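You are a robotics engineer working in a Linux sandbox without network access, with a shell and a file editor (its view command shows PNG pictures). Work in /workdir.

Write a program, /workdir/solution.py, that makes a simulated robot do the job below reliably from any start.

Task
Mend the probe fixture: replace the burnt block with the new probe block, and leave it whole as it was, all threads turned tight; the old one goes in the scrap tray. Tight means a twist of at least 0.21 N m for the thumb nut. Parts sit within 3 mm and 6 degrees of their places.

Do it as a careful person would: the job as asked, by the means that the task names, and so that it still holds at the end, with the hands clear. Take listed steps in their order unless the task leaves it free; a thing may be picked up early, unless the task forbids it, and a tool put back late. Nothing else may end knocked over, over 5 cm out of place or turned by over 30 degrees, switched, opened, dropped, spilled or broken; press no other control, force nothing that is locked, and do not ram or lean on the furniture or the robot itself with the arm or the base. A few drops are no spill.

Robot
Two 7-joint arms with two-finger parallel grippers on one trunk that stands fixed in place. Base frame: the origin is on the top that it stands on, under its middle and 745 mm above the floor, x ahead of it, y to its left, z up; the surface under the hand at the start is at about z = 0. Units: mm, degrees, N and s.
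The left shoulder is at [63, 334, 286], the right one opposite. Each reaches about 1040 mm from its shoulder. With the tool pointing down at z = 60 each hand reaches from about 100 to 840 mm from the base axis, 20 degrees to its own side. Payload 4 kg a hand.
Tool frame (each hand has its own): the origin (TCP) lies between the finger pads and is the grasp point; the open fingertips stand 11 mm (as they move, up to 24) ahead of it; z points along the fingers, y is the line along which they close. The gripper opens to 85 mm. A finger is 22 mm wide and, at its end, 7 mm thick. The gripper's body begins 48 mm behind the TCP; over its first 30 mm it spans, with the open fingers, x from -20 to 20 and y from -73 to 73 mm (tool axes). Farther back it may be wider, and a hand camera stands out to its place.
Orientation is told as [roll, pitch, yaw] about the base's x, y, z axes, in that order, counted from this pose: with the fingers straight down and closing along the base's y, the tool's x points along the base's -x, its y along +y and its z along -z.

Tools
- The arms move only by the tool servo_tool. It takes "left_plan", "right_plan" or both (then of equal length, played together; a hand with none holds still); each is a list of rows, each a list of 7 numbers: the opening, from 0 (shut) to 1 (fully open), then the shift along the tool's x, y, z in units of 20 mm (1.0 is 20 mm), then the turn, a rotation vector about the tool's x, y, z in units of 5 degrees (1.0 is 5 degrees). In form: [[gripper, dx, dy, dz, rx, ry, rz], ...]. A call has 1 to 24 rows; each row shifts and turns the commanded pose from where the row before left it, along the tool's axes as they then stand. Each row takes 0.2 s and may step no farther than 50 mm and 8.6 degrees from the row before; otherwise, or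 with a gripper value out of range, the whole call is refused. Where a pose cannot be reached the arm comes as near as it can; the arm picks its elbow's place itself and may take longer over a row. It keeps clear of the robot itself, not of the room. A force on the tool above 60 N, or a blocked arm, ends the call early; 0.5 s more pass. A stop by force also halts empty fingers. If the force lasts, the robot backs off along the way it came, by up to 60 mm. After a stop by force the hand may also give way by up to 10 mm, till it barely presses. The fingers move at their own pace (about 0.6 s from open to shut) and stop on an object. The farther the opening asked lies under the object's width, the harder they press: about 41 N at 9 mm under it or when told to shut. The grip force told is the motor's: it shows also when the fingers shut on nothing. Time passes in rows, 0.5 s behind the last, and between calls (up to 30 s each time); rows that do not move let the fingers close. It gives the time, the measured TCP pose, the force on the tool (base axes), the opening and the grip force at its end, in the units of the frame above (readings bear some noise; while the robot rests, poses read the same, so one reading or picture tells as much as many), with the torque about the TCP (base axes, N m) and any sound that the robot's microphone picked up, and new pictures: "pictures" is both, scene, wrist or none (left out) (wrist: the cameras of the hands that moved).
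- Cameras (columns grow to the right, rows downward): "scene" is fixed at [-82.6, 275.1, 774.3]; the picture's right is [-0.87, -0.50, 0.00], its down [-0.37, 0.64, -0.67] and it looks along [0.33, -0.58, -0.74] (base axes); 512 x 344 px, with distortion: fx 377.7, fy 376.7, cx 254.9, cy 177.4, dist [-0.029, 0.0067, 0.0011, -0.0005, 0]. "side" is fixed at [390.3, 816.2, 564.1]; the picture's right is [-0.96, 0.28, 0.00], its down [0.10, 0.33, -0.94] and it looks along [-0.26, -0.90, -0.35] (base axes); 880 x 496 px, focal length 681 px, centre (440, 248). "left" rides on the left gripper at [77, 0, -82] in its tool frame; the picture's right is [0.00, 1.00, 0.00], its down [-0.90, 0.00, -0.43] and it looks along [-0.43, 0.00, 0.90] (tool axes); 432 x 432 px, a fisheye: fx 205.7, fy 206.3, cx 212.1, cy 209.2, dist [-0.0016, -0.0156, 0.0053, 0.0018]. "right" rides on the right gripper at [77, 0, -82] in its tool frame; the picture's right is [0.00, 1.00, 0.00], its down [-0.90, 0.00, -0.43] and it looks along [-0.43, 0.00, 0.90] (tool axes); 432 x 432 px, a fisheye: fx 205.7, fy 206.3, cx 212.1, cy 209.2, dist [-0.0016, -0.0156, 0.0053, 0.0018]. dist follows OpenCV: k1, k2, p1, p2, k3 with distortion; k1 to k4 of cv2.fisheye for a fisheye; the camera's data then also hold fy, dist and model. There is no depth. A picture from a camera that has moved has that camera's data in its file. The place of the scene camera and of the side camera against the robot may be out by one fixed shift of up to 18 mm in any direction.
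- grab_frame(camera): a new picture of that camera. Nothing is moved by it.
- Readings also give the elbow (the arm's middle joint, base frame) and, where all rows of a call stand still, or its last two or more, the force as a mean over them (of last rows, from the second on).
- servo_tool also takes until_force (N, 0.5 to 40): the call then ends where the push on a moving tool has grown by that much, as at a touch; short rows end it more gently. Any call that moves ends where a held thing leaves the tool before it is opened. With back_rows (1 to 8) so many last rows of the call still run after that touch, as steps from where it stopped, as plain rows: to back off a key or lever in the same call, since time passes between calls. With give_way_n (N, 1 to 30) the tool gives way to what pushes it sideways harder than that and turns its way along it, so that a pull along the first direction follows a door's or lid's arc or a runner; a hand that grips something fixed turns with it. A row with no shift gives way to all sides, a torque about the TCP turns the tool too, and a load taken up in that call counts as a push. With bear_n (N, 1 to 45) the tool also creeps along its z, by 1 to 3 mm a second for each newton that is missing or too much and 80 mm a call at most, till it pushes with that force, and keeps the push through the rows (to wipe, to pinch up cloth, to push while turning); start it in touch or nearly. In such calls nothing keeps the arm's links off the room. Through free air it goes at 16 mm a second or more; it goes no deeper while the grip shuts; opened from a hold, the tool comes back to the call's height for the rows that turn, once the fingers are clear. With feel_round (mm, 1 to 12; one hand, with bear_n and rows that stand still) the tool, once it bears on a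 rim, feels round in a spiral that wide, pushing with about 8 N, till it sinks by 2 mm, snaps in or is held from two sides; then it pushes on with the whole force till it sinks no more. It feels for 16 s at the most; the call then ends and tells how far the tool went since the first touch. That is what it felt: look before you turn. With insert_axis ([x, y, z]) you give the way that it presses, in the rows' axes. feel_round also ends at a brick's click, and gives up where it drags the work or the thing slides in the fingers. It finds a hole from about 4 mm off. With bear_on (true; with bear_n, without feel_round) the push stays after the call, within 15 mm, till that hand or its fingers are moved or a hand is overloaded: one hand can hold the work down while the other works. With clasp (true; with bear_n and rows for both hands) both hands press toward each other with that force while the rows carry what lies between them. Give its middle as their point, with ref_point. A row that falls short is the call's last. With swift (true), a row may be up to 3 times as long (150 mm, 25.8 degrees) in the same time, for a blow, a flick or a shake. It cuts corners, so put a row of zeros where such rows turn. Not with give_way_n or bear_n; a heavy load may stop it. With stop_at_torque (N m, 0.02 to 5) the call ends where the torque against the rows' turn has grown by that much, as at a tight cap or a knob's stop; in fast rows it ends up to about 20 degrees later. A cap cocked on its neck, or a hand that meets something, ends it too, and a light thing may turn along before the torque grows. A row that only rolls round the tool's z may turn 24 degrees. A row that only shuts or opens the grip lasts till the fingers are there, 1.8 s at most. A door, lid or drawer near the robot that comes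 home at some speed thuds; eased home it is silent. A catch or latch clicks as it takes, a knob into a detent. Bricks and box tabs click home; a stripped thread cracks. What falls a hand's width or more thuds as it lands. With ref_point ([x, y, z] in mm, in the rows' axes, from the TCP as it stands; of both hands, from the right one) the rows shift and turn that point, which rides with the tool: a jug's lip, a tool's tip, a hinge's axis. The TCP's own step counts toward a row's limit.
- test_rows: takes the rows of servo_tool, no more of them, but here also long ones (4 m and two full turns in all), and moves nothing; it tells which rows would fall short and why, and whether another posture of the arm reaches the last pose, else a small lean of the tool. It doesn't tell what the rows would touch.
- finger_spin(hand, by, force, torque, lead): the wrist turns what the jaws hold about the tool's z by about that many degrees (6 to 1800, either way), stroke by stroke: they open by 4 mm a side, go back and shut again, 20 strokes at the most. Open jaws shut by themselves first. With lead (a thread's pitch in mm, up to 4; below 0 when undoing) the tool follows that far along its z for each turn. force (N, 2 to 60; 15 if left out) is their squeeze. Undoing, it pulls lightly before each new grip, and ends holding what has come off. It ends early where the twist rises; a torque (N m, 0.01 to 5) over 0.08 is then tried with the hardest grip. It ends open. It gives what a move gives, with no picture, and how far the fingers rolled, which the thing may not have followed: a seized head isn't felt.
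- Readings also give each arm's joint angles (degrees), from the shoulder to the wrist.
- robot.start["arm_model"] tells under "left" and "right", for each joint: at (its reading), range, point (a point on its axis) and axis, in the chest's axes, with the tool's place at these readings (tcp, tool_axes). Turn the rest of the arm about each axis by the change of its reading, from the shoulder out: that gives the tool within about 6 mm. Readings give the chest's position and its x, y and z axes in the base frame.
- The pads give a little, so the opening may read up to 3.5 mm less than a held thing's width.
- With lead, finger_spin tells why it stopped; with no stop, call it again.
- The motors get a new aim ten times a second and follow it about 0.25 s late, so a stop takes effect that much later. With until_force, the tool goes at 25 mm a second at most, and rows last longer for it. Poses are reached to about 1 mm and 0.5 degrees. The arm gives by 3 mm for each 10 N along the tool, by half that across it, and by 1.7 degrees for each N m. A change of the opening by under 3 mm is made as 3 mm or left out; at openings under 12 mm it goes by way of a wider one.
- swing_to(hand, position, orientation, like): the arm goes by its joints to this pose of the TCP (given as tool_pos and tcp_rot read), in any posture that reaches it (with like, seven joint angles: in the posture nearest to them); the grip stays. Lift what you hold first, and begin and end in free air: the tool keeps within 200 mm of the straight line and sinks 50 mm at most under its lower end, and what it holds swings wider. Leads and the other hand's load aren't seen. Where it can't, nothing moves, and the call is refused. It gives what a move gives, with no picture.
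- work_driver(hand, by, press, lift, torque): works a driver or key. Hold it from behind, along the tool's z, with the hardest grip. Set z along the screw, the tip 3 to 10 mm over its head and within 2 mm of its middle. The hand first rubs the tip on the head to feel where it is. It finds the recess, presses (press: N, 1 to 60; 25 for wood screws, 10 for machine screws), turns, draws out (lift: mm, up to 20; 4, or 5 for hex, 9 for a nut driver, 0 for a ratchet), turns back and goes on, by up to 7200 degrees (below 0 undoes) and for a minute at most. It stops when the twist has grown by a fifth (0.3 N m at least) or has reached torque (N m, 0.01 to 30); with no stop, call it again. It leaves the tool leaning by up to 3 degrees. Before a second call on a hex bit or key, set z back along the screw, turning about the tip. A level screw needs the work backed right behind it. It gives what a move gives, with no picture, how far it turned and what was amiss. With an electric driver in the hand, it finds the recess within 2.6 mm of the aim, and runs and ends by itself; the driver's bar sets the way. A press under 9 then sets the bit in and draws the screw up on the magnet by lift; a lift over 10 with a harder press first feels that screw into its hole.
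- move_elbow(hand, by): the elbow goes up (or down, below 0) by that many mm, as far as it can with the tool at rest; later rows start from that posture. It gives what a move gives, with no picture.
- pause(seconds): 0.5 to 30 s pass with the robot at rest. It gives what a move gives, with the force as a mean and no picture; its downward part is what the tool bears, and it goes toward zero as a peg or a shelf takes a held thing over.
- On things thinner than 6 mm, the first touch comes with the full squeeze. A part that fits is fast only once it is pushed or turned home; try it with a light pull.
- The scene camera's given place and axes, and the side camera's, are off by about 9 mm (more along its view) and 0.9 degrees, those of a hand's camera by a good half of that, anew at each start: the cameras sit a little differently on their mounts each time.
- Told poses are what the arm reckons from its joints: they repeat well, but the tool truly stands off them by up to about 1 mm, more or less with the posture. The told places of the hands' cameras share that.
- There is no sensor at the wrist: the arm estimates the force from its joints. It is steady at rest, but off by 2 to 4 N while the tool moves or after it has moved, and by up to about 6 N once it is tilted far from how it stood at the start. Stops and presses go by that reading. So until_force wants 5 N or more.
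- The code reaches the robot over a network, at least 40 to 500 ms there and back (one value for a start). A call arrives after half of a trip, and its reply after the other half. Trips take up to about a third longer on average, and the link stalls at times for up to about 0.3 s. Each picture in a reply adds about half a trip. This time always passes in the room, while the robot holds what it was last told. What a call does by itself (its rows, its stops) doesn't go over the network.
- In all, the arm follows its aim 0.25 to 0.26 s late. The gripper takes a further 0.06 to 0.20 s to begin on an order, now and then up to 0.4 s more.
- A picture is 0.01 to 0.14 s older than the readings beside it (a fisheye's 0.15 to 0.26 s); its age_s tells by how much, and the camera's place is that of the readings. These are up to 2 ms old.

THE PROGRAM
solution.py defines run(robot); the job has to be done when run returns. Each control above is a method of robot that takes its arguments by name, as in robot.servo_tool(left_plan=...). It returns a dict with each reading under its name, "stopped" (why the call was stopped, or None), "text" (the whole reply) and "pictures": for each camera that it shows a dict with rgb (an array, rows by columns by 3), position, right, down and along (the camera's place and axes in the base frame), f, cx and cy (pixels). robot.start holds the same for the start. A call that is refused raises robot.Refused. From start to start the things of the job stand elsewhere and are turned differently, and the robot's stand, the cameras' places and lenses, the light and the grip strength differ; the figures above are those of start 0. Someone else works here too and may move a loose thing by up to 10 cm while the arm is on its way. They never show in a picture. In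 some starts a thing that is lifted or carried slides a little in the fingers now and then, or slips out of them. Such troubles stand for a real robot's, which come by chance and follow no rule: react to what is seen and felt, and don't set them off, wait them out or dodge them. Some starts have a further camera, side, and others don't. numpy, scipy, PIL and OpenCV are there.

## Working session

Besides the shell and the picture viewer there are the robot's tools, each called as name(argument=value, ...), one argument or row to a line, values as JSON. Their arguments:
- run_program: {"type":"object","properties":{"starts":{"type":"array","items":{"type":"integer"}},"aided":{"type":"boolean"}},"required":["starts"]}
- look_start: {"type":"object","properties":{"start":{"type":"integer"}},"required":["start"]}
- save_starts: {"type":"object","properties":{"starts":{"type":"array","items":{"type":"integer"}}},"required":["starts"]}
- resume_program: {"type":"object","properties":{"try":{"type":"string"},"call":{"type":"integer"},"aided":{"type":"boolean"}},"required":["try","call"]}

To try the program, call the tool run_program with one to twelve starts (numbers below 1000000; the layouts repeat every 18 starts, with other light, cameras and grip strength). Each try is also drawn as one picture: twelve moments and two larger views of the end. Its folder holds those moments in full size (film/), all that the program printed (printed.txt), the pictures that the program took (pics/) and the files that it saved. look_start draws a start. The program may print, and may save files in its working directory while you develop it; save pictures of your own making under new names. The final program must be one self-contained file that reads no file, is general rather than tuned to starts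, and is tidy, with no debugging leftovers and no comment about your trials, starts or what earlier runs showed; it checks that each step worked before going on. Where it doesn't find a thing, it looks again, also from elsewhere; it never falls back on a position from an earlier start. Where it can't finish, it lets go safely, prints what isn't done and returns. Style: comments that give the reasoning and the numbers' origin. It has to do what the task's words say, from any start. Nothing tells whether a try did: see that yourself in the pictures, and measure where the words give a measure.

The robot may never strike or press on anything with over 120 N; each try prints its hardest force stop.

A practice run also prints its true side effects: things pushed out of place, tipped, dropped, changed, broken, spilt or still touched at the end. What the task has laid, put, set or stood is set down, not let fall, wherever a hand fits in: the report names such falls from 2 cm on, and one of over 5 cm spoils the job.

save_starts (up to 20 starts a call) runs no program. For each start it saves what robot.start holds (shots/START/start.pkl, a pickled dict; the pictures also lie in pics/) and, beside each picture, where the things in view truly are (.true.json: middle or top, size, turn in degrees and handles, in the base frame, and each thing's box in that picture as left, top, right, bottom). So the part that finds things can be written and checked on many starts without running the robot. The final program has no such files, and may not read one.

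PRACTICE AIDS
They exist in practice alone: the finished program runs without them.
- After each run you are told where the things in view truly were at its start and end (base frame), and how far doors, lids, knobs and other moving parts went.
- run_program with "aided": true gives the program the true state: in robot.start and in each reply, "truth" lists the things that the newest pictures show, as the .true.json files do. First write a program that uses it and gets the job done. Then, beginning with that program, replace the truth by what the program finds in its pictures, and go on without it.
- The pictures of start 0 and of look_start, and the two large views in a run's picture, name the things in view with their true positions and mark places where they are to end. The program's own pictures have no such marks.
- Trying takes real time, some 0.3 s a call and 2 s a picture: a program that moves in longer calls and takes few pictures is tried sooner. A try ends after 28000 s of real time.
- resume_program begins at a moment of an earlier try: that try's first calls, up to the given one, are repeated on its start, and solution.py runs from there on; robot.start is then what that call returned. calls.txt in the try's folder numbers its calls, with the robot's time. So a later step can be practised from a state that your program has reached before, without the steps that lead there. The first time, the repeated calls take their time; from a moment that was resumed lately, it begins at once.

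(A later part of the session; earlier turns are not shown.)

```bash
cd /workdir && cat src/p3_vision.py
```

```text
# ---------------------------------------------------------------------------------------------
# Seeing. Only the hand cameras are used: they come close, and their errors can be measured.

MAT = np.array([0.58, 1.0, 0.67])  # the mat's red, green and blue; pictures are balanced to it
MOUNT_SPREAD = [4, 4, 4, 0.5, 0.5, 0.5]  # the task gives 5 mm and half a degree for a hand camera
Edges = collections.namedtuple("Edges", "shape pixels normals found visible")


class View:
    """A fisheye picture from an arm's camera, balanced and sorted into colour classes."""

    def __init__(self, picture, arm):
        self.arm, self.lens, self.tool, self.width = arm, picture, arm.pose, arm.width
        axes = np.column_stack([picture[key] for key in ("right", "down", "along")])
        self.told = Pose(picture["position"], Rotation.from_matrix(axes).as_matrix())
        rgb = picture["rgb"].astype(np.float32) + 2
        smooth = cv2.GaussianBlur(rgb, (0, 0), 0.8)
        greenish = (smooth[..., 1] > 1.2 * smooth[..., ::2].max(-1)) & (smooth[..., 1] > 30)
        mat = np.median(smooth[greenish], 0) if greenish.sum() > 500 else 100 * MAT
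        arm.casts.append(mat / mat[1])  # glare pales the mat in one picture, but the camera's cast stays
        gain = MAT / (mat[1] * np.median(arm.casts, 0))
        self.rgb = (rgb * gain).astype(np.float32)
        r, g, b = np.moveaxis(np.log(smooth * gain), -1, 0)
        red, blue = r - g, b - g
        # Log ratios to green: mat -0.54 and -0.40, base -0.18 and 0.11, block 0.07 and -0.30,
        # plate 0.01 and -0.07, tray and nuts 0.21 and -1.2. The limits lie between them. Brass
        # that mirrors the mat is no longer red, but still lacks blue.
        self.classes = {"green": (red < -0.2) & (blue < -0.13) & (g > -1.3),
                        "blue": (red < -0.03) & (blue > -0.03) & (g > -0.7),
                        "cream": (red > -0.15) & (red - blue > 0.22) & (blue > -0.65) & (g > -1),
                        "white": (np.abs(red) < 0.12) & (blue > -0.2) & (g > 0.25),
                        "yellow": (red > -0.03) & (blue < -0.5) & (g > -0.8) | (blue < -0.7),
                        "pale": (np.abs(red) < 0.18) & (np.abs(blue + 0.1) < 0.18) & (g > -0.2)}
        self.bleached = (np.abs(red) < 0.15) & (blue > -0.65) & (g > 0.1)  # as glare leaves any part's top
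        rows, columns = np.indices(g.shape)
        self.clear = np.hypot(rows - g.shape[0] / 2, columns - g.shape[1] / 2) < 0.485 * g.shape[0]
        boxes = hand_boxes(self.width)
        for low, high in boxes[:2] + boxes[-6:]:
            self.clear &= ~self.cover(self.tool(box_points(low, high, 20)), 2)

    @property
    def camera(self):
        return self.told.nudged(self.arm.mount)

    def project(self, points, camera=None):
        x, y, z = np.moveaxis((camera or self.camera).inverse()(points), -1, 0)
        radius = np.hypot(x, y) + 1e-9
        angle = np.arctan2(radius, z)
        bent = angle * np.polyval([*self.lens["dist"][::-1], 1], np.minimum(angle, 1.3) ** 2) / radius
        return np.stack([self.lens["cx"] + self.lens["f"] * x * bent, self.lens["cy"] + self.lens["fy"] * y * bent], -1)

    def ground(self):
        """For each pixel, where its ray meets the bench."""
        rows, columns = np.indices(self.clear.shape)
        x, y = (columns - self.lens["cx"]) / self.lens["f"], (rows - self.lens["cy"]) / self.lens["fy"]
        angle = np.hypot(x, y) + 1e-9  # the lens bends that by under 1 %
        rays = np.dstack([x, y, angle / np.tan(angle)]) @ self.camera.R.T
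        return self.camera.p + rays * (self.camera.p[2] / np.maximum(-rays[..., 2:], 0.01))

    def cover(self, points, grow):
        """The pixels that a convex body hides, and so many more around them."""
        mask = np.zeros(self.rgb.shape[:2], np.uint8)
        cv2.fillConvexPoly(mask, cv2.convexHull(np.round(self.project(points)).astype(np.int32)), 1)
        return cv2.dilate(mask, cv2.getStructuringElement(cv2.MORPH_ELLIPSE, (2 * grow + 1,) * 2)) > 0

    @staticmethod
    def sample(image, pixels):
        columns, rows = np.moveaxis(pixels, -1, 0)
        return ndimage.map_coordinates(image.astype(np.float32), [rows, columns], order=1)

    def covers(self, bodies, grow=2):
        """The pixels that these (shape, pose) bodies take up."""
        return functools.reduce(np.logical_or, [self.cover(pose(shape.hull), grow) for shape, pose in bodies], ~self.clear)


def find_edges(view, shape, pose, search, contrast):
    """The shape's edges in a picture, within so many pixels of where the pose puts them.

    Gives for each of the shape's edge points the pixel found, the edge's normal there, whether it
    was found and whether it is in view.
    """
    points = shape.points
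    pixels = view.project(pose(points))
    tangent = view.project(pose(points + 0.5 * np.cross(UP, shape.normals))) - pixels
    normal = tangent[:, ::-1] * [1, -1] / norm(tangent)[:, None]
    normal *= np.sign((normal * (view.project(pose(points + 0.5 * shape.normals)) - pixels)).sum(1))[:, None]
    steps = np.arange(-search - 1.5, search + 1.6, 0.5)
    line = pixels[:, None] + steps[:, None] * normal[:, None]
    profile = view.sample(view.rgb @ np.float32(contrast), line)
    drop = profile[:, :-4] - profile[:, 4:]  # over 2 pixels, about the blur of an edge
    steps = steps[2:-2]
    best = np.argmax((drop * np.exp(-(steps / search) ** 2))[:, 1:-1], 1) + 1
    before, peak, after = (drop[np.arange(len(best)), best + i] for i in (-1, 0, 1))
    offset = steps[best] + 0.25 * np.clip((after - before) / np.maximum(2 * peak - before - after, 1e-6), -2, 2)
    visible = view.sample(view.clear, pixels) > 0.9
    found = visible & (peak > 0.1) & (np.abs(offset) < search)  # the mat's grain makes drops under 0.05
    return Edges(shape, pixels + offset[:, None] * normal, normal, found, visible)


def edge_errors(view, edges, pose, camera):
    """How many pixels the pose puts each edge that was found outside of where it was found."""
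    return ((view.project(pose(edges.shape.points), camera) - edges.pixels) * edges.normals).sum(1)[edges.found]


def agreement(edges, errors):
    """The share of the edges in view that a fit explains: of the telling ones or the others, whichever is less."""
    telling = edges[0].shape.telling
    visible, good = np.array([e.visible for e in edges]), np.array([e.found for e in edges])
    good[good] = np.abs(errors) < 1.2
    return float(min(good[:, group].sum() / max(visible[:, group].sum(), 12) for group in (telling, ~telling)))


def fit_pose(views, shape, pose, spread, searches=(6, 3, 2)):
    """Lays the shape's edges on those in the pictures.

    spread says how free each of the pose's six ways is. Gives the pose, and the share of the
    edges in view that it explains.
    """
    fits = [fit_edges(views, shape, pose, spread, searches, contrast) for contrast in shape.contrasts]
    return max(fits, key=lambda fit: fit[1], default=(pose, 0.0))


def fit_edges(views, shape, pose, spread, searches, contrast):
    cameras = [view.camera for view in views]
    # From close by a millimetre is more than a pixel, and the first search reaches as many of those.
    zoom = max(1, *(view.lens["f"] / norm(camera.p - pose.p) for view, camera in zip(views, cameras)))
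    for search in (zoom * searches[0], *searches) if zoom > 1.2 else searches:
        edges = [find_edges(view, shape, pose, search, contrast) for view in views]

        def errors(x):  # the last parameter is the halo, which widens or narrows the whole outline
            placed = pose.nudged(x[:6])
            return np.concatenate([edge_errors(v, e, placed, c) + x[6] for v, e, c in zip(views, edges, cameras)])

        if sum(e.found.sum() for e in edges) < 12:
            return pose, 0.0
        x = robust_fit(errors, [*spread, shape.halo], max(0.5, search / 5))
        agree = agreement(edges, errors(x))
        pose = pose.nudged(x[:6])
    return pose, agree


def match(view, shape, z, centre, radius, ignore=None, count=1):
    """Likely level poses, best first, of a shape whose underside is at z and that lies on the mat.

    The picture is projected onto the plane of the shape's top. A place scores for the shape's
    colour inside its outline and for bare mat around it, which sets the real parts apart from
    their pictures on the white leaflet. The score is 1 at best.
    """
    cell = 1.5 if shape.disc else 3.0
    gap = 10 if shape is TRAY else 2  # the tray's tall side may show beyond its rim
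    extent = int((radius + norm(shape.half) + gap + 10) / cell)
    span = np.arange(-extent, extent + 1) * cell
    plane = np.stack([*np.meshgrid(span + centre[0], span + centre[1], indexing="ij"),
                      np.full((len(span),) * 2, z + shape.height)], -1)
    pixels = view.project(plane)
    seen = view.sample(view.clear if ignore is None else view.clear & ~ignore, pixels)
    own, green = view.classes[shape.colour], view.classes["green"]
    if shape is not BASE and shape is not TRAY:
        own = np.maximum(own, 0.6 * view.bleached)
    own, green = view.sample(own, pixels), view.sample(green, pixels)
    inside, around = np.float32(seen * (own - green - 0.5 * np.clip(1 - own - green, 0, 1))), np.float32(seen * (2 * green - 1 - own))
    size = int((norm(shape.half) + gap + 10) / cell)
    local = np.stack([*np.meshgrid(*[np.arange(-size, size + 1) * cell] * 2, indexing="ij"), np.zeros((2 * size + 1,) * 2)], -1)
    yaws = [0] if shape.disc else np.arange(0, 180, 5)
    scores = []
    for yaw in yaws:
        d = shape.outside(local @ turn([0, 0, yaw]))
        # Only a band along the rim counts: the middle holds pins, a window or another part.
        body, ring = np.float32((d < -1) & (d > (-16 if shape is BASE else -10))), np.float32((d > gap) & (d < gap + 10))
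        scores.append(cv2.matchTemplate(inside, body / body.sum(), cv2.TM_CCORR) * 0.6
                      + cv2.matchTemplate(around, ring / ring.sum(), cv2.TM_CCORR) * 0.4)
    scores, middles = np.array(scores), plane[size:-size, size:-size]
    best, found = scores.max(0), []
    for _ in range(count):
        at = np.unravel_index(np.argmax(best), best.shape)
        found.append((float(best[at]), flat(*middles[at][:2], z, yaws[np.argmax(scores[:, at[0], at[1]])])))
        best[norm(middles - middles[at]) < shape.size[1]] = -9
    return found


def filling(view, image, shape, poses):
    """The sum of an image over a shape's outline in each of these poses; 1 for its top seen square on."""
    sight = np.einsum("nij,ni->nj", poses.R, view.camera.p - poses.p)
    shown = np.maximum(sight / norm(sight)[:, None] @ shape.facing.T, 0)
    return (shown * view.sample(image, view.project(poses(shape.skin)))).sum(1)


def locate(views, evidence, shape, centre):
    """The pose, at any height and lean, in which a shape best fills its colour in pictures from several sides.

    evidence holds an image for each: 1 for the colour, -1 for any other and 0 where that tells
    nothing. Random poses near the centre are scored, and the best are varied less and less. Also
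    gives the share of that outline which has the colour, and the same for a ring around it.
    """
    random, angles = np.random.default_rng(0), [180, 180, 90] if shape.disc else [90, 30, 90]
    tries = [*centre[:2], 38, 0, 0, 0] + random.uniform(-1, 1, (6000, 6)) * [45, 45, 34, *angles]
    for jitter in (8, 8, 6, 5, 4, 3, 2, 1.5, 1, 0.7, 0.5):
        R = Rotation.from_euler("xyz", tries[:, 3:], degrees=True).as_matrix()
        poses = Pose(tries[:, :3] - R[..., 2] * shape.height / 2, R)
        score = np.mean([filling(view, cv2.GaussianBlur(image, (0, 0), 1 + jitter / 2), shape, poses)
                         for view, image in zip(views, evidence)], 0)
        sunk = np.maximum(-poses(shape.skin)[..., 2].min(1), 0)
        order = np.argsort(sunk / 30 - score)[:40]
        steps = jitter * np.array([0.5, 0.5, 0.5, 6, 6, 6] if shape.disc else [0.7, 0.7, 0.7, 4, 0.8, 0.8])
        tries = np.vstack([tries[order], np.repeat(tries[order], 25, 0) + steps * random.normal(size=(1000, 6))])
    pose = Pose(poses.p[order[0]], R[order[0]])
    covers = [[view.cover(pose(shape.skin), grow) for grow in (0, 4, 8)] for view in views]
    shares = [[(image[part] > 0.8).sum() / max((image[part] != 0).sum(), 50) for part in (body, far & ~near)]
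              for image, (body, near, far) in zip(evidence, covers)]
    return pose, float(score[order[0]]), *np.mean(shares, 0)


def roughness(views, pose):
    """How much blue changes from place to place over the middle of a block's top.

    That is under 0.02 on its plain underside and over 0.05 among its pins. A face that is hardly
    seen counts as between the two.
    """
    grid = np.array([[[x, y, BLOCK.height + 3] for x in range(-39, 40, 3)] for y in range(-9, 10, 3)])
    weights, values = [0.3], [0.035]
    for view in views:
        sight, pixels = pose.inverse()(view.camera.p) - BLOCK.height * UP, view.project(pose(grid))
        blue = np.log(view.sample(cv2.GaussianBlur(view.rgb[..., 2], (0, 0), 0.7), pixels) + 0.05)
        weights.append(max(sight[2] / norm(sight), 0) ** 2 * view.sample(view.clear, pixels).min())
        values.append(np.mean([np.abs(np.diff(blue, axis=axis)).mean() for axis in (0, 1)]))
    return np.average(values, weights=weights)


def measure(view, shape, pose, searches=(6, 3, 2)):
    """The pose of a level shape whose height is known, and the share of its edges that agree.

    Its size in the picture is left free, so that an error in the camera's place doesn't pull at its
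    ends. From close by that size tells the error along the view, and the arm's camera is corrected.
    """
    fitted, agree = fit_pose([view], shape, pose, [8, 8, 3, 0, 0, 8], searches)
    ray = fitted(shape.height * UP) - view.camera.p
    slide = ray * (pose.p[2] - fitted.p[2]) / ray[2]
    if agree > 0.7 and shape in (BASE, BLOCK, PLATE) and norm(ray) < 190 and norm(slide) < 8:
        view.arm.mount[:3] += 0.6 * slide @ view.camera.R
        debug("depth", np.round(slide[2], 1))
    return fitted.moved(slide), agree


def calibrate(views, fixture, doubt):
    """The fixture's pose, from the outline of its base in one camera's pictures from several sides.

    The camera's mounting error turns with the hand while the base stays, so the same fit finds that
    error too; it is kept in the arm. doubt is how far the pose given may be out. Also gives the share
    of the edges that agree.
    """
    poses = [fit_pose([view], BASE, match(view, BASE, 0, fixture.p, 25)[0][1], [8, 8, 8, 1, 1, 3])[0] for view in views]
    poses = [pose.spun(180) if abs(wrap(pose.yaw - fixture.yaw)) > 90 else pose for pose in poses]
    x = 0.0
    for scale in (3.0, 1.0, 0.5, 0.4):
        edges = [find_edges(view, BASE, pose, 2.5, BASE.contrasts[0]) for view, pose in zip(views, poses)]

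        def errors(x):
            return np.concatenate([edge_errors(view, e, fixture.nudged(x[:6]), view.told.nudged(x[7:])) + x[6]
                                   for view, e in zip(views, edges)])

        x = robust_fit(errors, [doubt, doubt, 0, 0, 0, doubt / 4, 0.3, *MOUNT_SPREAD], scale, x)
        poses = [fixture.nudged(x[:6])] * len(views)
        views[0].arm.mount = x[7:]
    return poses[0], agreement(edges, errors(x))
```

```bash
cd /workdir && cat src/p4_room.py src/p5_arm.py
```

```text
# ---------------------------------------------------------------------------------------------
# The room: where the mat is bare, and how high things stand.

class Room:
    """A height map of the bench, made from where pictures show the mat and where they never do."""

    CELL = 4.0
    TALLEST = 280.0  # the leaflet is 265 high
    SLOPE = 2.9      # it is a tent that leans away from the robot, up 265 in 96

    def __init__(self, shoulders):
        self.cells = np.stack(np.meshgrid(np.arange(-160, 760, self.CELL), np.arange(-1000, 1000, self.CELL), 0,
                                          indexing="ij"), -1)[:, :, 0]
        x, y = self.cells[..., 0], self.cells[..., 1]
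        self.seen, self.pale = np.zeros(x.shape, bool), np.zeros(x.shape, bool)
        # The robot's mast with foot and bracket, and its arms' bases, each with 5 mm to spare.
        self.robot = np.where((x < 72) & (np.abs(y) < 40), 126.0, np.where(np.hypot(x, y) < 57, 95.0, 0.0))
        self.robot[(x < 15) & (np.abs(y) < 28)] = 700
        for shoulder in shoulders:
            self.robot[norm(self.cells[..., :2] - shoulder[:2]) < 55] = 220
        self.snug = self.fixed = self.bench = self.bare = self.openness = self.walls = None

    def distance(self, shape, pose):
        """How far each cell is from the footprint of a thing, which may lean."""
        levels = np.linspace(0, shape.height, 1 + int(pose.tilt / 15))
        return np.min([shape.outside(flat(*pose(z * UP), pose.yaw).inverse()(self.cells)) for z in levels], 0)

    def take_in(self, view, bodies):
        """Adds a picture. bodies are the (shape, pose) of known things, which hide only mat."""
        labels, _ = ndimage.label(view.classes["green"])
        mat = (labels > 0) & (np.bincount(labels.ravel())[labels] > 300)  # green specks may be print
        for shape, pose in bodies:
            mat |= view.cover(pose(shape.hull), 4) & ~view.classes["pale"]
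            self.seen |= self.distance(shape, pose) < 6
        pixels = view.project(self.cells)
        self.seen |= view.sample(mat & view.clear, pixels) > 0.9
        self.pale |= view.sample(view.classes["pale"] & view.clear, pixels) > 0.9

        x, y = self.cells[..., 0], self.cells[..., 1]
        xs, ys = x[self.seen.sum(1) > 20, 0], y[0, self.seen.sum(0) > 20]
        if len(xs) == 0 or len(ys) == 0:
            return
        self.walls = (ys.min(), ys.max())  # walls stand right behind the mat's far edge and ends
        inside = (x <= xs.max()) & (y >= ys.min()) & (y <= ys.max())
        hidden = ndimage.binary_opening(~self.seen, np.ones((3, 3))) & (x > xs.min())
        # Mat shows under the tent's ends, so all that lies behind a large hidden patch counts as
        # covered, widening by a cell in three for a leaflet that stands askew. Nearer than 160
        # the mat is hidden by the robot itself, or by something low.
        large = ndimage.binary_opening(hidden & inside & (x > 160), np.ones((8, 8)))
        large = ndimage.binary_dilation(large, iterations=4, mask=hidden)
        depth = np.zeros(x.shape)
        for row in range(1, len(depth)):
            before = ndimage.maximum_filter1d(depth[row - 1], 3 if row % 3 == 0 else 1)
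            depth[row] = np.where((before > 0) | large[row], before + self.CELL, 0)
        top = np.maximum(np.minimum(self.SLOPE * depth, self.TALLEST), 45.0 * hidden)
        carton = large & ~ndimage.binary_dilation(self.pale, iterations=4)  # 100 high, with upright sides
        self.snug = np.where(inside, np.maximum(top, 105.0 * carton), 2000.0)
        self.fixed = ndimage.maximum_filter(self.snug, 5)  # the same with a margin of 8
        self.bench = inside & (x > xs.min())
        self.bare = (self.fixed == 0) & (self.robot == 0) & (x > xs.min() + 25)  # well off the bench's edge
        self.openness = ndimage.distance_transform_edt((self.fixed < 60) & (self.robot == 0) & (x > xs.min())) * self.CELL

    def heights(self, bodies):
        """Height maps for a hand and for what it holds, with these things, each 4 mm larger than it is.

        The robot keeps its hands off its own body, but doesn't see what they hold.
        """
        heights = self.fixed.copy()
        for shape, pose in bodies:
            d = self.distance(shape, pose)
            solid = (d < 4) & (d > -TRAY_WALL - 4) if shape is TRAY else d < 4
            heights[solid] = np.maximum(heights[solid], pose(shape.hull)[:, 2].max() + 4)
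        return heights, np.maximum(heights, self.robot)

    def leeway(self, bodies):
        """For each cell, how far the bare mat reaches around it."""
        bare = self.bare.copy()
        for shape, pose in bodies:
            bare &= self.distance(shape, pose) > 0
        return ndimage.distance_transform_edt(bare) * self.CELL

    def read(self, grid, points):
        index = np.round((points[..., :2] - self.cells[0, 0, :2]) / self.CELL).astype(int)
        return grid[np.clip(index[..., 0], 0, grid.shape[0] - 1), np.clip(index[..., 1], 0, grid.shape[1] - 1)]

    def in_sight(self, camera):
        """The cells of the bench where nothing tall hides a part from this place, seen at most 60 degrees aslant."""
        tall, sight = np.maximum(self.snug, self.robot), self.bench & (norm(camera - self.cells) < 2 * camera[2])
        for z in range(50, int(min(camera[2], self.TALLEST)), 20):
            sight &= self.read(tall, self.cells + (camera - self.cells) * (z - 15) / (camera[2] - 15)) < z
        return sight

    def clearance(self, heights, load, pose):
        """How far a load is above the height maps. It is the hand's points and those of what it holds."""
        placed = [pose(points) for points in load]
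        return np.min([(points[..., 2] - self.read(grid, points)).min(-1) for grid, points in zip(heights, placed)], 0)


# ---------------------------------------------------------------------------------------------
# Moving an arm.

UPPER_ARM, FOREARM, WRIST = 420.8, 314.4, 309.5  # from the arm model; the last is wrist to TCP
FULL_OPENING = 85.0
CAMERA = np.array([77.0, 0.0, -82.0])  # in tool axes


class Trouble(Exception):
    """A step did not work out. It may be tried again."""


class Link:
    """Calls the robot's controls and keeps the newest readings."""

    def __init__(self, robot):
        self.robot, self.readings = robot, dict(robot.start)

    def __call__(self, control, **arguments):
        try:
            reply = getattr(self.robot, control)(**arguments)
        except self.robot.Refused as refusal:
            raise Trouble(f"{control} was refused: {refusal}") from None
        self.readings.update(reply)
        return reply


def between(start, keys, step, angle):
    """Poses along the way through the keys, at most a step and an angle apart."""
    poses = []
    for key in keys:
        distance, rotation = start.gap(key)
        count = max(1, int(np.ceil(max(distance / step, rotation / angle))))
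        poses += [start.toward(key, i / count) for i in range(1, count + 1)]
        start = key
    return poses


class Arm:
    def __init__(self, link, name):
        self.link, self.name, self.side = link, name, 1 if name == "left" else -1
        self.shoulder = np.add(link.readings["chest position"], link.readings["arm_model"][name]["point"][1])
        self.mount = np.zeros(6)  # the camera's true place against its told one
        self.calibrated = False
        self.casts = []           # the mat's colour in each of its pictures
        self.aim = self.pose      # the commanded pose, from which rows count
        self.opening = FULL_OPENING
        self.parked = False
        self.wall = np.inf        # how far the wall on its side is from the shoulder

    def reading(self, key):
        return self.link.readings[f"{self.name}_{key}"]

    @property
    def pose(self):
        return Pose(self.reading("tool_pos"), Rotation.from_euler("xyz", self.reading("tcp_rot"), degrees=True).as_matrix() @ DOWN)

    @property
    def width(self):
        return self.reading("grip_width")

    def wrist(self, pose):
        return pose.p - WRIST * pose.R[..., 2] - self.shoulder

    def twist(self, pose):
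        """About the last joint's angle: zero with the camera pointing away from the shoulder."""
        return wrap(pose.yaw - bearing(self.wrist(pose)))

    def heading(self, pose):
        """The tool's yaw, counted so that a turn between two never takes the last joint through its stop."""
        return bearing(self.wrist(pose)) + self.twist(pose)

    def elbow_room(self, pose):
        """How far the elbow, 60 in radius, stays from the wall. As the tool rolls it swings up to 60 degrees aside."""
        length = np.clip(norm(self.wrist(pose)), 200, 730)
        x, y, z = np.moveaxis(self.wrist(pose), -1, 0) / length
        along = (UPPER_ARM ** 2 - FOREARM ** 2 + length ** 2) / (2 * length)
        aside = np.sqrt(UPPER_ARM ** 2 - along ** 2) * (0.87 * np.abs(x) - 0.5 * self.side * y * z) / np.hypot(x, y)
        return self.wall - 60 - self.side * y * along - aside

    def berth(self, pose):
        """How far the hand is from where the robot stops it for its own body, or the elbow from the wall.

        With its camera the hand is about a circle 22 off its axis, whose middle test_rows keeps 130
        from an arm's base, 95 from an upper arm and 78 from the mast's foot.
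        """
        middle, z = (pose.p + 22 * pose.R[..., 0] - 100 * pose.R[..., 2])[..., :2], pose.p[..., 2]
        to_arm = norm(np.abs(middle) - np.abs(self.shoulder[:2])) - np.where(z < 250, 130, 95)
        return np.min([to_arm, norm(middle) - np.where(z < 100, 78, 0), self.elbow_room(pose)], 0)

    def in_range(self, pose):
        """The elbow's range lets the wrist be 254 to 722 from the shoulder; it is kept from behind the mast.

        The last joint ends at 175 degrees, of which 25 are left for the elbow's swing.
        """
        wrist = self.wrist(pose)
        return (np.abs(norm(wrist) - 488) <= 234) & (wrist[..., 0] > -100) & (np.abs(self.twist(pose)) <= 150)

    def strain(self, pose):
        """Small where the arm is at ease, infinite where it can't be. The berth is an estimate, so 8 less may be tried."""
        stretch, twist, berth = (norm(self.wrist(pose)) - 488) / 234, self.twist(pose) / 150, self.berth(pose)
        strain = 3 * stretch ** 8 + 2 * twist ** 4 + np.maximum(3 - berth, 0) / 6
        return np.where((berth > -8) & self.in_range(pose), strain, np.inf)[()]

    def arc(self, start, goal):
        """Keys of the straight way from pose to pose, a quarter turn apart at most."""
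        heading = self.heading(start)
        if abs(self.twist(start)) > 155:  # near the stop, the forearm tells on which side of it the joint is
            forearm = bearing(self.shoulder + self.wrist(start) - self.reading("elbow"))
            heading = forearm + wrap(start.yaw - forearm)
        yaw = self.heading(goal) - heading
        count = int(abs(yaw) / 90) + 1
        return [start.toward(goal.spun(-yaw), i / count).spun(yaw * i / count) for i in range(1, count + 1)]

    def rows(self, poses):
        steps = [a.inverse() @ b for a, b in zip([self.aim, *poses], poses)]
        return [[self.opening / FULL_OPENING, *(step.p / 20).tolist(), *(turn_of(step.R) / 5).tolist()] for step in steps]

    def still(self, count=1):
        return [[self.opening / FULL_OPENING, 0, 0, 0, 0, 0, 0]] * count

    def obstacle(self, keys):
        """Asks the robot: the index of the first of these poses that it can't get to, or None."""
        moves = [i for i, before in enumerate([self.aim, *keys[:-1]]) if max(before.gap(keys[i])) > 0.1]
        text = self.link("test_rows", **{f"{self.name}_plan": self.rows([keys[i] for i in moves])})["text"] if moves else ""
        short = re.search(r"row (\d+)", text)
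        return moves[int(short[1]) - 1] if short else None

    def play(self, rows, **options):
        """Runs rows and gives the reason if they were stopped."""
        self.parked = False
        for batch in (rows[i:i + 24] for i in range(0, len(rows), 24)):
            stopped = self.link("servo_tool", **{f"{self.name}_plan": batch}, **options)["stopped"]
            for row in batch:
                self.aim = self.aim.nudged(np.multiply(row[1:], [20, 20, 20, 5, 5, 5]))
            distance, angle = self.aim.gap(self.pose)
            if stopped or distance > 12 or angle > 4:  # the robot then commands the pose that it reached
                self.aim = self.pose
                return stopped or "the arm fell short"
        return None

    def follow(self, keys, step=45):
        """Goes through free air, in rows at least a tenth under the robot's limit of 50 mm and 8.6 degrees.

        The commanded pose isn't told, and half a degree of error in it makes 4 mm over a long way.
        So its estimate is drawn toward the pose reached, and a miss is made up for.
        """
        for way in (keys, keys[-1:], keys[-1:]):
            stopped = self.play(self.rows(between(self.aim, way, step, 7.8)) + self.still())
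            if stopped:
                raise Trouble(stopped)
            self.aim = self.aim.toward(self.pose, 0.25)
            if self.pose.gap(keys[-1])[0] < 2:
                return
            self.aim = Pose(self.pose.p, self.aim.R)
        raise Trouble("the arm fell short")

    def raise_elbow(self):
        """The elbow sinks as the tool rolls to and fro. It is 60 in radius, and the leaflet 265 high."""
        if (height := self.reading("elbow")[2]) < 440:
            self.link("move_elbow", hand=self.name, by=500 - height)

    def feel_to(self, goal, force, via=()):
        """Moves slowly to a pose. True if a touch of this force ended it sooner."""
        stopped = self.play(self.rows(between(self.aim, [*via, goal], 4, 8)), until_force=force)
        if stopped and "as much as was asked" not in stopped:
            raise Trouble(stopped)
        return bool(stopped)

    def press(self, **options):
        """Bears down with 8 N, as deep as that takes the tool."""
        self.play(self.still(4), bear_n=8, **options)
        self.aim = self.pose

    def grip(self, opening):
        self.opening = float(np.clip(opening, 0, FULL_OPENING))
        self.play(self.still(2))

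    def roll(self, angle, rise=0.0, step=23.5):
        """Rows that turn a downward tool anticlockwise as seen from above, and raise it."""
        count = max(1, int(np.ceil(abs(angle) / step)))
        return [[self.opening / FULL_OPENING, 0, 0, -rise / count / 20, 0, 0, -angle / count / 5]] * count

    def look(self):
        return View(self.link("grab_frame", camera=self.name)["pictures"][self.name], self)

    def park(self):
        """Leans the upper arm back by 18 degrees and holds the hand high and to the side.

        That lets the other hand work right next to this arm's base. The forearm swings out as
        far as keeps the hand, 100 in radius, 70 from the wall.
        """
        swing = np.degrees(np.arcsin(np.clip((self.wall - 170) / FOREARM, 0, 0.65)))
        elbow = self.shoulder + turn([0, -18, 0]) @ (UPPER_ARM * UP)
        wrist = elbow + turn([0, 0, self.side * swing]) @ turn([0, -20, 0]) @ [FOREARM, 0, 0]
        reply = self.link("swing_to", hand=self.name, position=(wrist - WRIST * UP).tolist(),
                          orientation=[0.0, 0.0, float(wrap(self.side * swing + 180))],
                          like=[0.0, -18.0, float(swing), 88.0, 0.0, 110.0, 0.0])
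        self.aim, self.parked = self.pose, True
        if reply["stopped"]:
            raise Trouble(reply["stopped"])


class Roadmap:
    """Ways from one pose to another through a coarse grid of poses. Low and short ones come first."""

    def __init__(self, arm, room, heights, load, start, goal):
        self.arm, self.room, self.heights, self.load = arm, room, heights, load
        ends, low = (start, goal), min(start.p[2], goal.p[2])
        nodes = [end.moved(rise * UP) for rise in (0, 20, 45, 80, 130, 200) for end in ends]
        columns = len(nodes)
        ys, twists = [end.p[1] for end in ends], [arm.twist(end) for end in ends]
        grid = itertools.product(range(110, 351, 60), np.arange(min(ys) - 140, max(ys) + 141, 70))
        for place in [*np.linspace(start.p[:2], goal.p[:2], 5), *grid]:
            for end, twist in zip(ends * 2, [*twists, np.mean(twists) - 45, np.mean(twists) + 45]):
                pose = Pose([*place, low], end.R).spun(bearing(place - arm.shoulder[:2]) + twist - end.yaw)
                lowest = low + max(10 - room.clearance(heights, load, pose), 0)
                # 135 clears the fixture with a part in the hand, and 345 the leaflet.
                nodes += [pose.at_height(z) for z in sorted({lowest, max(lowest, 135), max(lowest, 345)})]
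        self.berth = min(4, arm.berth(start), arm.berth(goal)) - 1
        usable = self.reachable(Pose.stack(nodes))
        self.nodes = [node for i, node in enumerate(nodes) if usable[i] or i < columns]
        nodes = Pose.stack(self.nodes)
        length, headings = norm(nodes.p[:, None] - nodes.p), arm.heading(nodes)
        height = (nodes.p[:, None, 2] + nodes.p[:, 2]) / 2 - low
        self.cost = 40 + length * (1 + height / 300) + 0.7 * np.abs(headings[:, None] - headings)
        if len(load) > 1:  # a part is best carried low and over bare mat, where a fall does least harm
            space = ndimage.distance_transform_edt(heights[1] == 0) * room.CELL
            risk = np.clip(1 - space / (norm(load[1][:, :2]).max() + 20), 0, 1)
            under = [room.read(risk, share * nodes.p[:, None] + (1 - share) * nodes.p) for share in (0.1, 0.3, 0.5, 0.7, 0.9)]
            self.cost += length * (height / 40 + 3 * np.mean(under, 0))
        length[:columns, :columns] = 0
        self.cost[length > 300] = np.inf
        self.to_goal = csgraph.dijkstra(self.cost, indices=1)
        self.clear = {(0, i) for i in range(2, columns, 2)}  # straight up is clear from wherever the hand is

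    def reachable(self, poses):
        return self.arm.in_range(poses) & (self.arm.berth(poses) > self.berth)

    def passable(self, i, j):
        keys = [self.nodes[i], *self.arm.arc(self.nodes[i], self.nodes[j])]
        for a, b in zip(keys, keys[1:]):
            count = int(max(np.divide(a.gap(b), (10, 6)))) + 1
            way = a.toward(b, np.arange(1, count + 1) / count)
            if not self.reachable(way).all() or self.room.clearance(self.heights, self.load, way).min() < 5:
                return False
        return True

    def search(self):
        """The legs of a way as pairs of nodes, or None. It is A*, checking a leg only when it is needed."""
        spent, came_from = {0: 0.0}, {}
        for _ in range(1500):
            done = list(spent)
            total = np.array(list(spent.values()))[:, None] + self.cost[done] + 1.3 * self.to_goal
            total[:, done] = np.inf
            row, j = np.unravel_index(np.argmin(total), total.shape)
            i = done[row]
            if total[row, j] == np.inf:
                break
            if (i, j) in self.clear or self.passable(i, j):
                self.clear.add((i, j))
                spent[j], came_from[j] = spent[i] + self.cost[i, j], i
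            else:
                self.cost[i, j] = np.inf
            if 1 in spent:
                legs = [(came_from[1], 1)]
                while legs[0][0] != 0:
                    legs.insert(0, (came_from[legs[0][0]], legs[0][0]))
                return legs
        return None

    def way(self, before=(), then=()):
        """Keys of a way that the robot confirms, also with the keys before it and those after it; or None."""
        for _ in range(8):
            legs = self.search()
            if legs is None:
                break
            arcs = [self.arm.arc(self.nodes[i], self.nodes[j]) for i, j in legs]
            # The arm lags and would cut a corner, so it rests there for a row.
            keys, owners = zip(*[(key, leg) for leg, arc in zip(legs, arcs) for key in [*arc, arc[-1]]][:-1])
            short = self.arm.obstacle([*before, *keys, *then])
            if short is None:
                return list(keys)
            if not 0 <= short - len(before) < len(keys):
                break
            i, j = owners[short - len(before)]
            self.cost[i if j == 1 else slice(None), j] = np.inf
        return None
```

```bash
cd /workdir && cat src/p6_bench.py
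```

```text
# ---------------------------------------------------------------------------------------------
# What is on the bench, how to get a hand somewhere, and how to find things.

class Bench:
    def __init__(self, robot):
        self.link = Link(robot)
        self.arms = [Arm(self.link, "left"), Arm(self.link, "right")]
        self.room = Room([arm.shoulder for arm in self.arms])
        self.fixture = self.active = None
        self.base_views = []  # pictures of the fixture that serve to calibrate the cameras
        self.nuts = [Thing("thumb nut", NUT, "fixture") for _ in range(2)]
        self.nuts[0].stud, self.nuts[1].stud = -STUD_X, STUD_X
        self.plate = Thing("guide plate", PLATE, "fixture")
        self.burnt = Thing("burnt block", BLOCK, "tray")
        self.fresh = Thing("probe block", BLOCK, "fixture")
        self.tray = Thing("scrap tray", TRAY)
        self.things = [*self.nuts, self.plate, self.burnt, self.fresh, self.tray]

    def seat(self, thing):
        return self.fixture @ Pose([thing.stud, 0, SEAT[thing.shape]])

    def bodies(self, but=None):
        """Shape and pose of all that is known to stand on the bench."""
        bodies = [(thing.shape, thing.pose) for thing in self.things if thing is not but and thing.place not in (None, "hand")]
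        if self.fixture:
            bodies += [(BASE, self.fixture), (PEDESTAL, self.fixture)]
            bodies += [(STUD, self.fixture @ Pose([x, 0, 0])) for x in (-STUD_X, STUD_X)]
        return bodies

    @property
    def held(self):
        return next((thing for thing in self.things if thing.place == "hand"), None)

    def load(self, arm):
        if self.held and arm is self.active:
            return load_of(self.held.shape, self.held.grip)
        return [hand_points(round(arm.opening))]

    # -- Getting about

    def above(self, pose, load, heights, least=12):
        """The pose raised till the load is 10 above the height maps."""
        return pose.moved(max(least, 10 - self.room.clearance(heights, load, pose)) * UP)

    def route(self, arm, goal, then=()):
        """Keys of a way to a pose from which the arm can go on through the others, or None."""
        arm.raise_elbow()
        return Roadmap(arm, self.room, self.room.heights(self.bodies()), self.load(arm), arm.aim, goal).way(then=then)

    def lookout(self, arm):
        """A pose higher than anything on the bench, before the arm's own shoulder but well off the wall."""
        return hand_down(290, arm.side * min(300, arm.wall + 60), 370, 0)

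    def retire(self, arm):
        keys = self.route(arm, self.lookout(arm))
        if keys is None:
            raise Trouble(f"the {arm.name} arm finds no way back")
        arm.follow(keys)

    def use(self, arm):
        """Only one arm works at a time; the other is parked."""
        for other in self.arms:
            if other is not arm and not other.parked:
                self.retire(other)
                other.park()
        self.active = arm

    def move_fixture(self, pose):
        """Corrects the fixture's pose, and with it that of the parts on it."""
        for thing in self.things:
            if thing.place in ("fixture", "stud"):
                thing.pose = pose @ self.fixture.inverse() @ thing.pose
        self.fixture = pose

    # -- Looking

    def take_in(self, views):
        for view in views:
            self.room.take_in(view, self.bodies())
        for arm in self.arms:
            arm.wall = arm.side * (self.room.walls[arm.side > 0] - arm.shoulder[1])

    def look(self, arm):
        view = arm.look()
        if self.held:
            view.clear &= ~view.cover((view.tool @ self.held.grip.inverse())(self.held.shape.hull), 4)
        return view

    def watch(self, arm, point, distance, count=1, slant=0):
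        """Pictures of a point from about this distance and slant, each from another side, as far as the hand gets there."""
        offsets = range(-210, 211, 70)
        poses = [hand_down(point[0] + x, point[1] + y, z, yaw) for x in offsets for y in offsets
                 for z in distance - np.array([130, 85, 40]) for yaw in range(0, 360, 30)]
        stack = Pose.stack(poses)
        x, y, z = (np.einsum("nij,ni->nj", stack.R, point - stack.p) - CAMERA).T
        # The camera sees well from 35 degrees toward the fingers to 20 away from them.
        cost = (((np.degrees(np.arctan2(x, z)) + 10) / 25) ** 2 + (np.degrees(np.arctan2(y, z)) / 35) ** 2
                + (np.maximum(slant - np.degrees(np.arctan2(np.hypot(x, y), z)), 0) / 8) ** 2
                + ((norm(np.c_[x, y, z]) - distance) / 70) ** 2 + arm.strain(stack))
        heights, views = self.room.heights(self.bodies()), []
        for _ in range(count + 4):
            order = np.argsort(cost + np.abs(arm.twist(stack) - arm.twist(arm.aim)) / 400)
            best = next((i for i in order[cost[order] < 7] if self.room.clearance(heights, self.load(arm), poses[i]) > 12), None)
            if best is None or len(views) == count:
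                break
            keys = self.route(arm, poses[best])
            alike = np.exp(-(wrap(stack.yaw - poses[best].yaw) / 50) ** 2)
            cost += 5 * alike * (1 if keys else norm(stack.p - poses[best].p) < 100)
            if keys:
                with contextlib.suppress(Trouble):  # a picture from short of the place serves as well
                    arm.follow(keys)
                views.append(self.look(arm))
        return views

    def calibrate(self, arm):
        """Measures the arm's camera against the fixture, once."""
        if not arm.calibrated:
            known = any(other.calibrated for other in self.arms)
            self.base_views += self.watch(arm, self.fixture.p, 230, 3 if known else 4)
            views = [view for view in self.base_views if view.arm is arm]
            fixture, agree = calibrate(views, self.fixture, 0.1 if known else 30) if views else (None, 0)
            debug("calibrated", arm.name, len(views), round(agree, 2), np.round(arm.mount, 1), fixture and np.round(fixture.p, 1))
            if len(views) < 3 - known or agree < 0.55:
                raise Trouble("the fixture can't be measured well enough")
            self.move_fixture(fixture)
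            arm.calibrated = True

    def spot(self, thing, view, centre, radius):
        """How sure the picture shows the thing on the mat near a centre, and its pose; None if it doesn't."""
        guesses = match(view, thing.shape, 0, centre, radius, view.covers(self.bodies(but=thing)), count=3)
        fits = [(score, *measure(view, thing.shape, guess)) for score, guess in guesses if score > 0.3]
        return max([(score + agree, pose) for score, pose, agree in fits if agree > 0.45], key=first, default=None)

    def note(self, thing, pose, place):
        """Records a pose, turned as near to the one before as the thing's symmetry allows."""
        if thing.pose is not None and thing.shape not in ON_EDGE:
            turned = wrap(thing.pose.yaw - pose.yaw)
            pose = pose @ flat(0, 0, 0, turned if thing.shape.disc else turned - wrap(turned, 180))
        thing.pose, thing.place = pose, place

    def find(self, thing, views):
        """Looks all over the mat in these pictures. True if the thing is in one of them."""
        sights = [self.spot(thing, view, view.camera.p, min(1.6 * view.camera.p[2], 600)) for view in views]
        if any(sights):
            self.note(thing, max(filter(None, sights), key=first)[1], "mat")
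        return any(sights)

    def mat_at(self, thing, view):
        """For those points of the thing that the picture should show, whether it shows mat instead."""
        pixels = view.project(thing.pose(thing.shape.inner))
        seen = view.sample(~view.covers(self.bodies(but=thing)), pixels) > 0.9
        return view.sample(view.classes["green"] & ~view.classes["yellow"], pixels[seen]) > 0.5

    def review(self, view):
        """Keeps track of things that someone has moved, which is by 100 mm at most."""
        for thing in self.things:
            if thing.place == "mat" and norm(thing.pose.p - view.camera.p) < 450:
                mat = self.mat_at(thing, view)
                if len(mat) > 0.4 * len(thing.shape.inner) and mat.mean() > 0.15:
                    sight = self.spot(thing, view, thing.pose.p, 140)
                    if sight and norm(sight[1].p - thing.pose.p) > 4:
                        debug("review", thing.name, np.round(thing.pose.p), np.round(sight[1].p))
                        self.note(thing, sight[1], "mat")
        self.take_in([view])

    def remeasure(self, thing, view):
        """Measures a loose thing from close by. False if it isn't where and as it was."""
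        shape, before, astray = thing.shape, thing.pose, thing.place == "astray"
        pose, agree = fit_pose([view], shape, before, [2, 2, 1, 1, 1, 2]) if astray else measure(view, shape, before)
        debug("remeasure", thing.name, round(agree, 2), np.round(before.gap(pose), 1))
        if shape.disc and not astray:
            flipped = NUT_OVER if shape is NUT else NUT
            other = measure(view, flipped, before)
            debug("flipped", round(other[1], 2))
            if other[1] > max(agree + 0.2, 0.75):
                thing.shape, (pose, agree) = flipped, other
        if agree > 0.6:
            self.note(thing, pose, thing.place)
        elif astray and self.mat_at(thing, view).sum() < len(shape.inner) / 2:  # its edges don't show against a pale part
            return True
        elif not astray and (sight := self.spot(thing, view, before.p, 140)):
            self.note(thing, sight[1], "mat")
        else:
            thing.place = None
            return False
        distance, angle = before.gap(thing.pose)
        return distance < 14 and angle < 8 and thing.shape is shape

    def remeasure_fixture(self, view):
        """The arm errs by up to 1 mm with its posture, so the base is measured anew from each."""
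        pose, agree = measure(view, BASE, self.fixture, (3, 2))
        debug("fixture", round(agree, 2), np.round(self.fixture.gap(pose), 1))
        if agree > 0.5 and norm(pose.p - self.fixture.p) < 4:
            self.move_fixture(pose)

    # -- Finding a part that has fallen

    def evidence(self, thing, view):
        """1 where a picture has the thing's colour, less for glare and -1 for the rest; 0 where that tells nothing."""
        others, colour = self.bodies(but=thing), thing.shape.colour
        own = view.classes[colour] if thing in self.nuts else ndimage.binary_fill_holes(view.classes[colour])
        alike = view.covers([body for body in others if body[0].colour == colour], 4)
        open_bench = self.room.read(self.room.in_sight(view.camera.p), view.ground())
        glare = view.bleached & open_bench & ~view.covers([body for body in others if body[0] in SEAT], 4)
        if thing is self.plate:  # the leaflet and the arms are as white as it is
            alike |= own & ~open_bench
        return np.float32(~alike * np.where(own, 1, np.where(glare, 0.7 * (thing in self.nuts), -1)))

    def strangers(self, thing, view):
        """Middles of the patches of about the thing's colour and size that are neither print nor a known thing."""
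        cells, middles = self.room.cells + 15 * UP, []
        evidence = view.sample(self.evidence(thing, view), view.project(cells)) * self.room.in_sight(view.camera.p)
        for patches in (evidence > 0.8, evidence > 0):  # without and with glare
            labels, _ = ndimage.label(ndimage.binary_dilation(patches))
            areas = np.bincount(labels[patches], minlength=1) * self.room.CELL ** 2 / np.prod(thing.shape.size[:2])
            middles += [cells[patches & (labels == i)].mean(0) for i in np.flatnonzero((areas > 0.2) & (areas < 3))]
        return middles

    def is_burnt(self, view, pose):
        """The scorch leaves a block's middle a third as bright as its ends, and grey; a shadow leaves it cream."""
        middle, ends = (0.01 + np.median([view.sample(view.rgb[..., i], view.project(pose([[x, y, BLOCK.height] for x in xs for y in ys])))
                                   for i in (1, 2)], 1) for xs, ys in (((-20, -10, 0, 10, 20), (-11, 11)), ((-52, -45, 45, 52), (-15, 15))))
        return middle[0] / ends[0] - 1.5 * np.log(middle[1] / middle[0] / 0.78) < 0.5

    def examine_nut(self, nut, views, centre):
        """How a nut lies near a centre, or None. Its outline gives its axis; its edges tell which way up it is."""
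        pose, filled, own, around = locate(views, [self.evidence(nut, view) for view in views], NUT_OVER, centre)
        debug("locate", np.round(pose.p, 1), round(pose.tilt), round(filled, 2), round(own, 2), round(around, 2))
        head = pose @ Pose(NUT_OVER.height / 2 * UP, turn([180 * (pose.tilt > 90), 0, 0]))
        fits = []
        for shape, R in itertools.product((NUT, NUT_OVER), (np.eye(3), head.R)):
            guess = Pose(head.p, R) @ Pose((NUT_OVER.height / 2 - shape.height) * UP)
            fits.append((*fit_pose(views, shape, guess, [4, 4, 4, 8, 8, 0])[::-1], shape))
        debug("fitted", [(round(agree, 2), round(fitted.p[2]), round(fitted.tilt)) for agree, fitted, _ in fits])
        agree, fitted, shape = max(fits, key=first)
        if agree > 0.75 and fitted.tilt < 50 and filled > 0.3:
            nut.shape = shape
            return fitted
        if filled < 0.4 or own < 0.3 or around > 0.2:  # it may be something white, or a corner of something larger
            return None
        if head.tilt > 60:
            nut.shape = NUT_RIM
            return flat(*head.p[:2], max(head.p[2] - NUT_RIM.height / 2, 0), bearing(pose.R[:, 2]))
        nut.shape = NUT  # on a pale part its edges don't show; which way up it is will be seen on the mat
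        return head @ Pose((NUT_OVER.height / 2 - NUT.height) * UP)

    def examine_box(self, thing, views, centre):
        """How a block or the plate lies near a centre, or None. Its outline gives its pose but for which face is up."""
        shape = thing.upright
        pose, filled, own, around = locate(views, [self.evidence(thing, view) for view in views], shape, centre)
        debug("locate", thing.name, np.round(pose.p, 1), round(pose.yaw), round(pose.tilt), round(filled, 2), round(own, 2), round(around, 2))
        if filled < 0.2 or own < 0.6 or around > 0.3:
            return None
        faces = [pose, pose.nudged([0, 0, shape.height, 180, 0, 0])]
        pose = max(faces, key=lambda face: roughness(views, face) if shape is BLOCK else -face.tilt)
        debug("faces", [(round(face.tilt), round(roughness(views, face), 3)) for face in faces])
        if abs(pose.R[2, 1]) > 0.65 or pose.tilt > 90:  # on its pins, a block lies 45 degrees beyond its side
            thing.shape = ON_SIDE[shape]
            return pose.nudged([0, 0, 0, 0, 0, 180 * (pose.R[2, 1] > 0)]).nudged([0, shape.half[1], shape.height / 2, 90, 0, 0])
        fitted, agree = fit_pose(views, shape, pose, [4, 4, 4, 6, 3, 3])
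        debug("fitted", np.round(fitted.p, 1), round(fitted.yaw), round(fitted.tilt, 1), round(agree, 2))
        pose = fitted if agree > 0.45 else pose
        burnt = shape is BLOCK and np.mean([self.is_burnt(view, pose) for view in views]) > 0.5
        return pose if burnt == (thing is self.burnt) else None

    def examine(self, thing, views, centre):
        """Works out from several sides how the thing lies near a centre. False if it isn't there."""
        pose = (self.examine_nut if thing in self.nuts else self.examine_box)(thing, views, centre)
        if pose is None:
            return False
        self.note(thing, pose, "astray")
        if self.in_tray(thing.shape, pose):
            thing.place = "tray" if thing.home == "tray" else "astray"
        elif pose.tilt < (10 if thing.shape.disc else 3) and thing.shape not in ON_EDGE:
            off_seat, angle = self.seat(thing).gap(pose)
            if pose.p[2] < 4:
                self.note(thing, flat(*pose.p[:2], 0, pose.yaw), "mat")
            elif not thing.shape.disc and off_seat < 3.5 and abs(wrap(angle, 180)) < 3:
                self.note(thing, self.seat(thing), "fixture")
        return True

    def in_tray(self, shape, pose):
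        return pose.p[2] < TRAY.height / 2 and TRAY.outside(self.tray.pose.inverse()(pose(shape.hull))).max() < 0

    def search(self, thing):
        """Looks for a lost thing from above, first where it was and then all along the bench."""
        thing.place, examined = None, list(thing.decoys)
        thing.shape = thing.upright
        last = (thing.pose or self.fixture).p * [1, 1, 0]
        posts = [np.array([x, y, 0]) for x in (120, 300) for y in self.fixture.p[1] + np.arange(-450, 451, 180)]
        posts = [(last, 300)] + [(post, 380) for post in sorted([last, *posts], key=lambda post: norm(post - last))]
        for arm in [self.active] + [arm for arm in self.arms if arm is not self.active and not self.held]:
            self.use(arm)
            self.calibrate(arm)
            for view in itertools.chain.from_iterable(self.watch(arm, *post) for post in posts):
                if thing is self.tray or thing.pose is None:  # it can't have fallen
                    if self.find(thing, [view]):
                        return
                    continue
                self.review(view)
                for centre in sorted(self.strangers(thing, view), key=lambda centre: norm(centre - last)):
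                    if all(norm(centre - other) > 30 for other in examined):
                        views = self.watch(arm, centre, 240, 3, slant=28)
                        examined += [centre] * (len(views) == 3)
                        if views and self.examine(thing, views + [view] * (len(views) < 3), centre):
                            return
        raise Trouble(f"the {thing.name} is nowhere to be seen")

    def find_fixture(self, views):
        sights = []
        for view in views:
            score, guess = match(view, BASE, 0, view.camera.p, 600)[0]
            pose, agree = measure(view, BASE, guess)
            if score > 0.4 and agree > 0.5:
                sights.append((score + agree, pose, view))
        if sights:
            self.fixture = max(sights, key=first)[1]
        return [view for _, _, view in sights]

    def survey(self):
        """Finds the fixture, the new block and the tray, maps the bench and calibrates the cameras."""
        views = [View(self.link.readings["pictures"][arm.name], arm) for arm in self.arms
                 if arm.name in self.link.readings["pictures"]]
        for arm in self.arms:
            # A hand may start lower than the leaflet's ridge, so it first rises as far as it can.
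            out = norm(arm.wrist(arm.aim)[:2])
            top = np.sqrt(max(720 ** 2 - out ** 2, 0)) + arm.shoulder[2] - WRIST
            raised = arm.aim.at_height(max(arm.aim.p[2], min(top, 350)))
            arm.follow([raised, raised] + arm.arc(raised, self.lookout(arm)))
            views.append(arm.look())
        self.find_fixture(views[-2:])
        for arm, y in itertools.product(self.arms, (100, 450)):
            if self.fixture is None:
                arm.follow(arm.arc(arm.aim, hand_down(290, arm.side * y, 370, 0)))
                views.append(arm.look())
                self.find_fixture(views[-1:])
                arm.follow(arm.arc(arm.aim, self.lookout(arm)))
        if self.fixture is None:
            raise Trouble("the fixture is nowhere to be seen")
        self.take_in(views)

        # An arm next to the fixture can't fold far enough to stand on it; the other one begins.
        arm = min(self.arms, key=lambda arm: max(abs(norm(self.seat(nut).p[:2] - arm.shoulder[:2]) - 488) for nut in self.nuts))
        self.use(arm)
        views = views[-2:] + self.watch(arm, self.fixture.p, 400)
        self.base_views = self.find_fixture(views)
        for thing in (*self.nuts, self.plate, self.burnt):
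            thing.pose, thing.place = self.seat(thing), "fixture"
        for thing in (self.fresh, self.tray):
            self.find(thing, views)
        self.take_in(views)
        self.calibrate(arm)
        for thing in (self.fresh, self.tray):
            if not self.find(thing, views + self.base_views[-4:]):
                self.search(thing)
        self.take_in(self.base_views)
```

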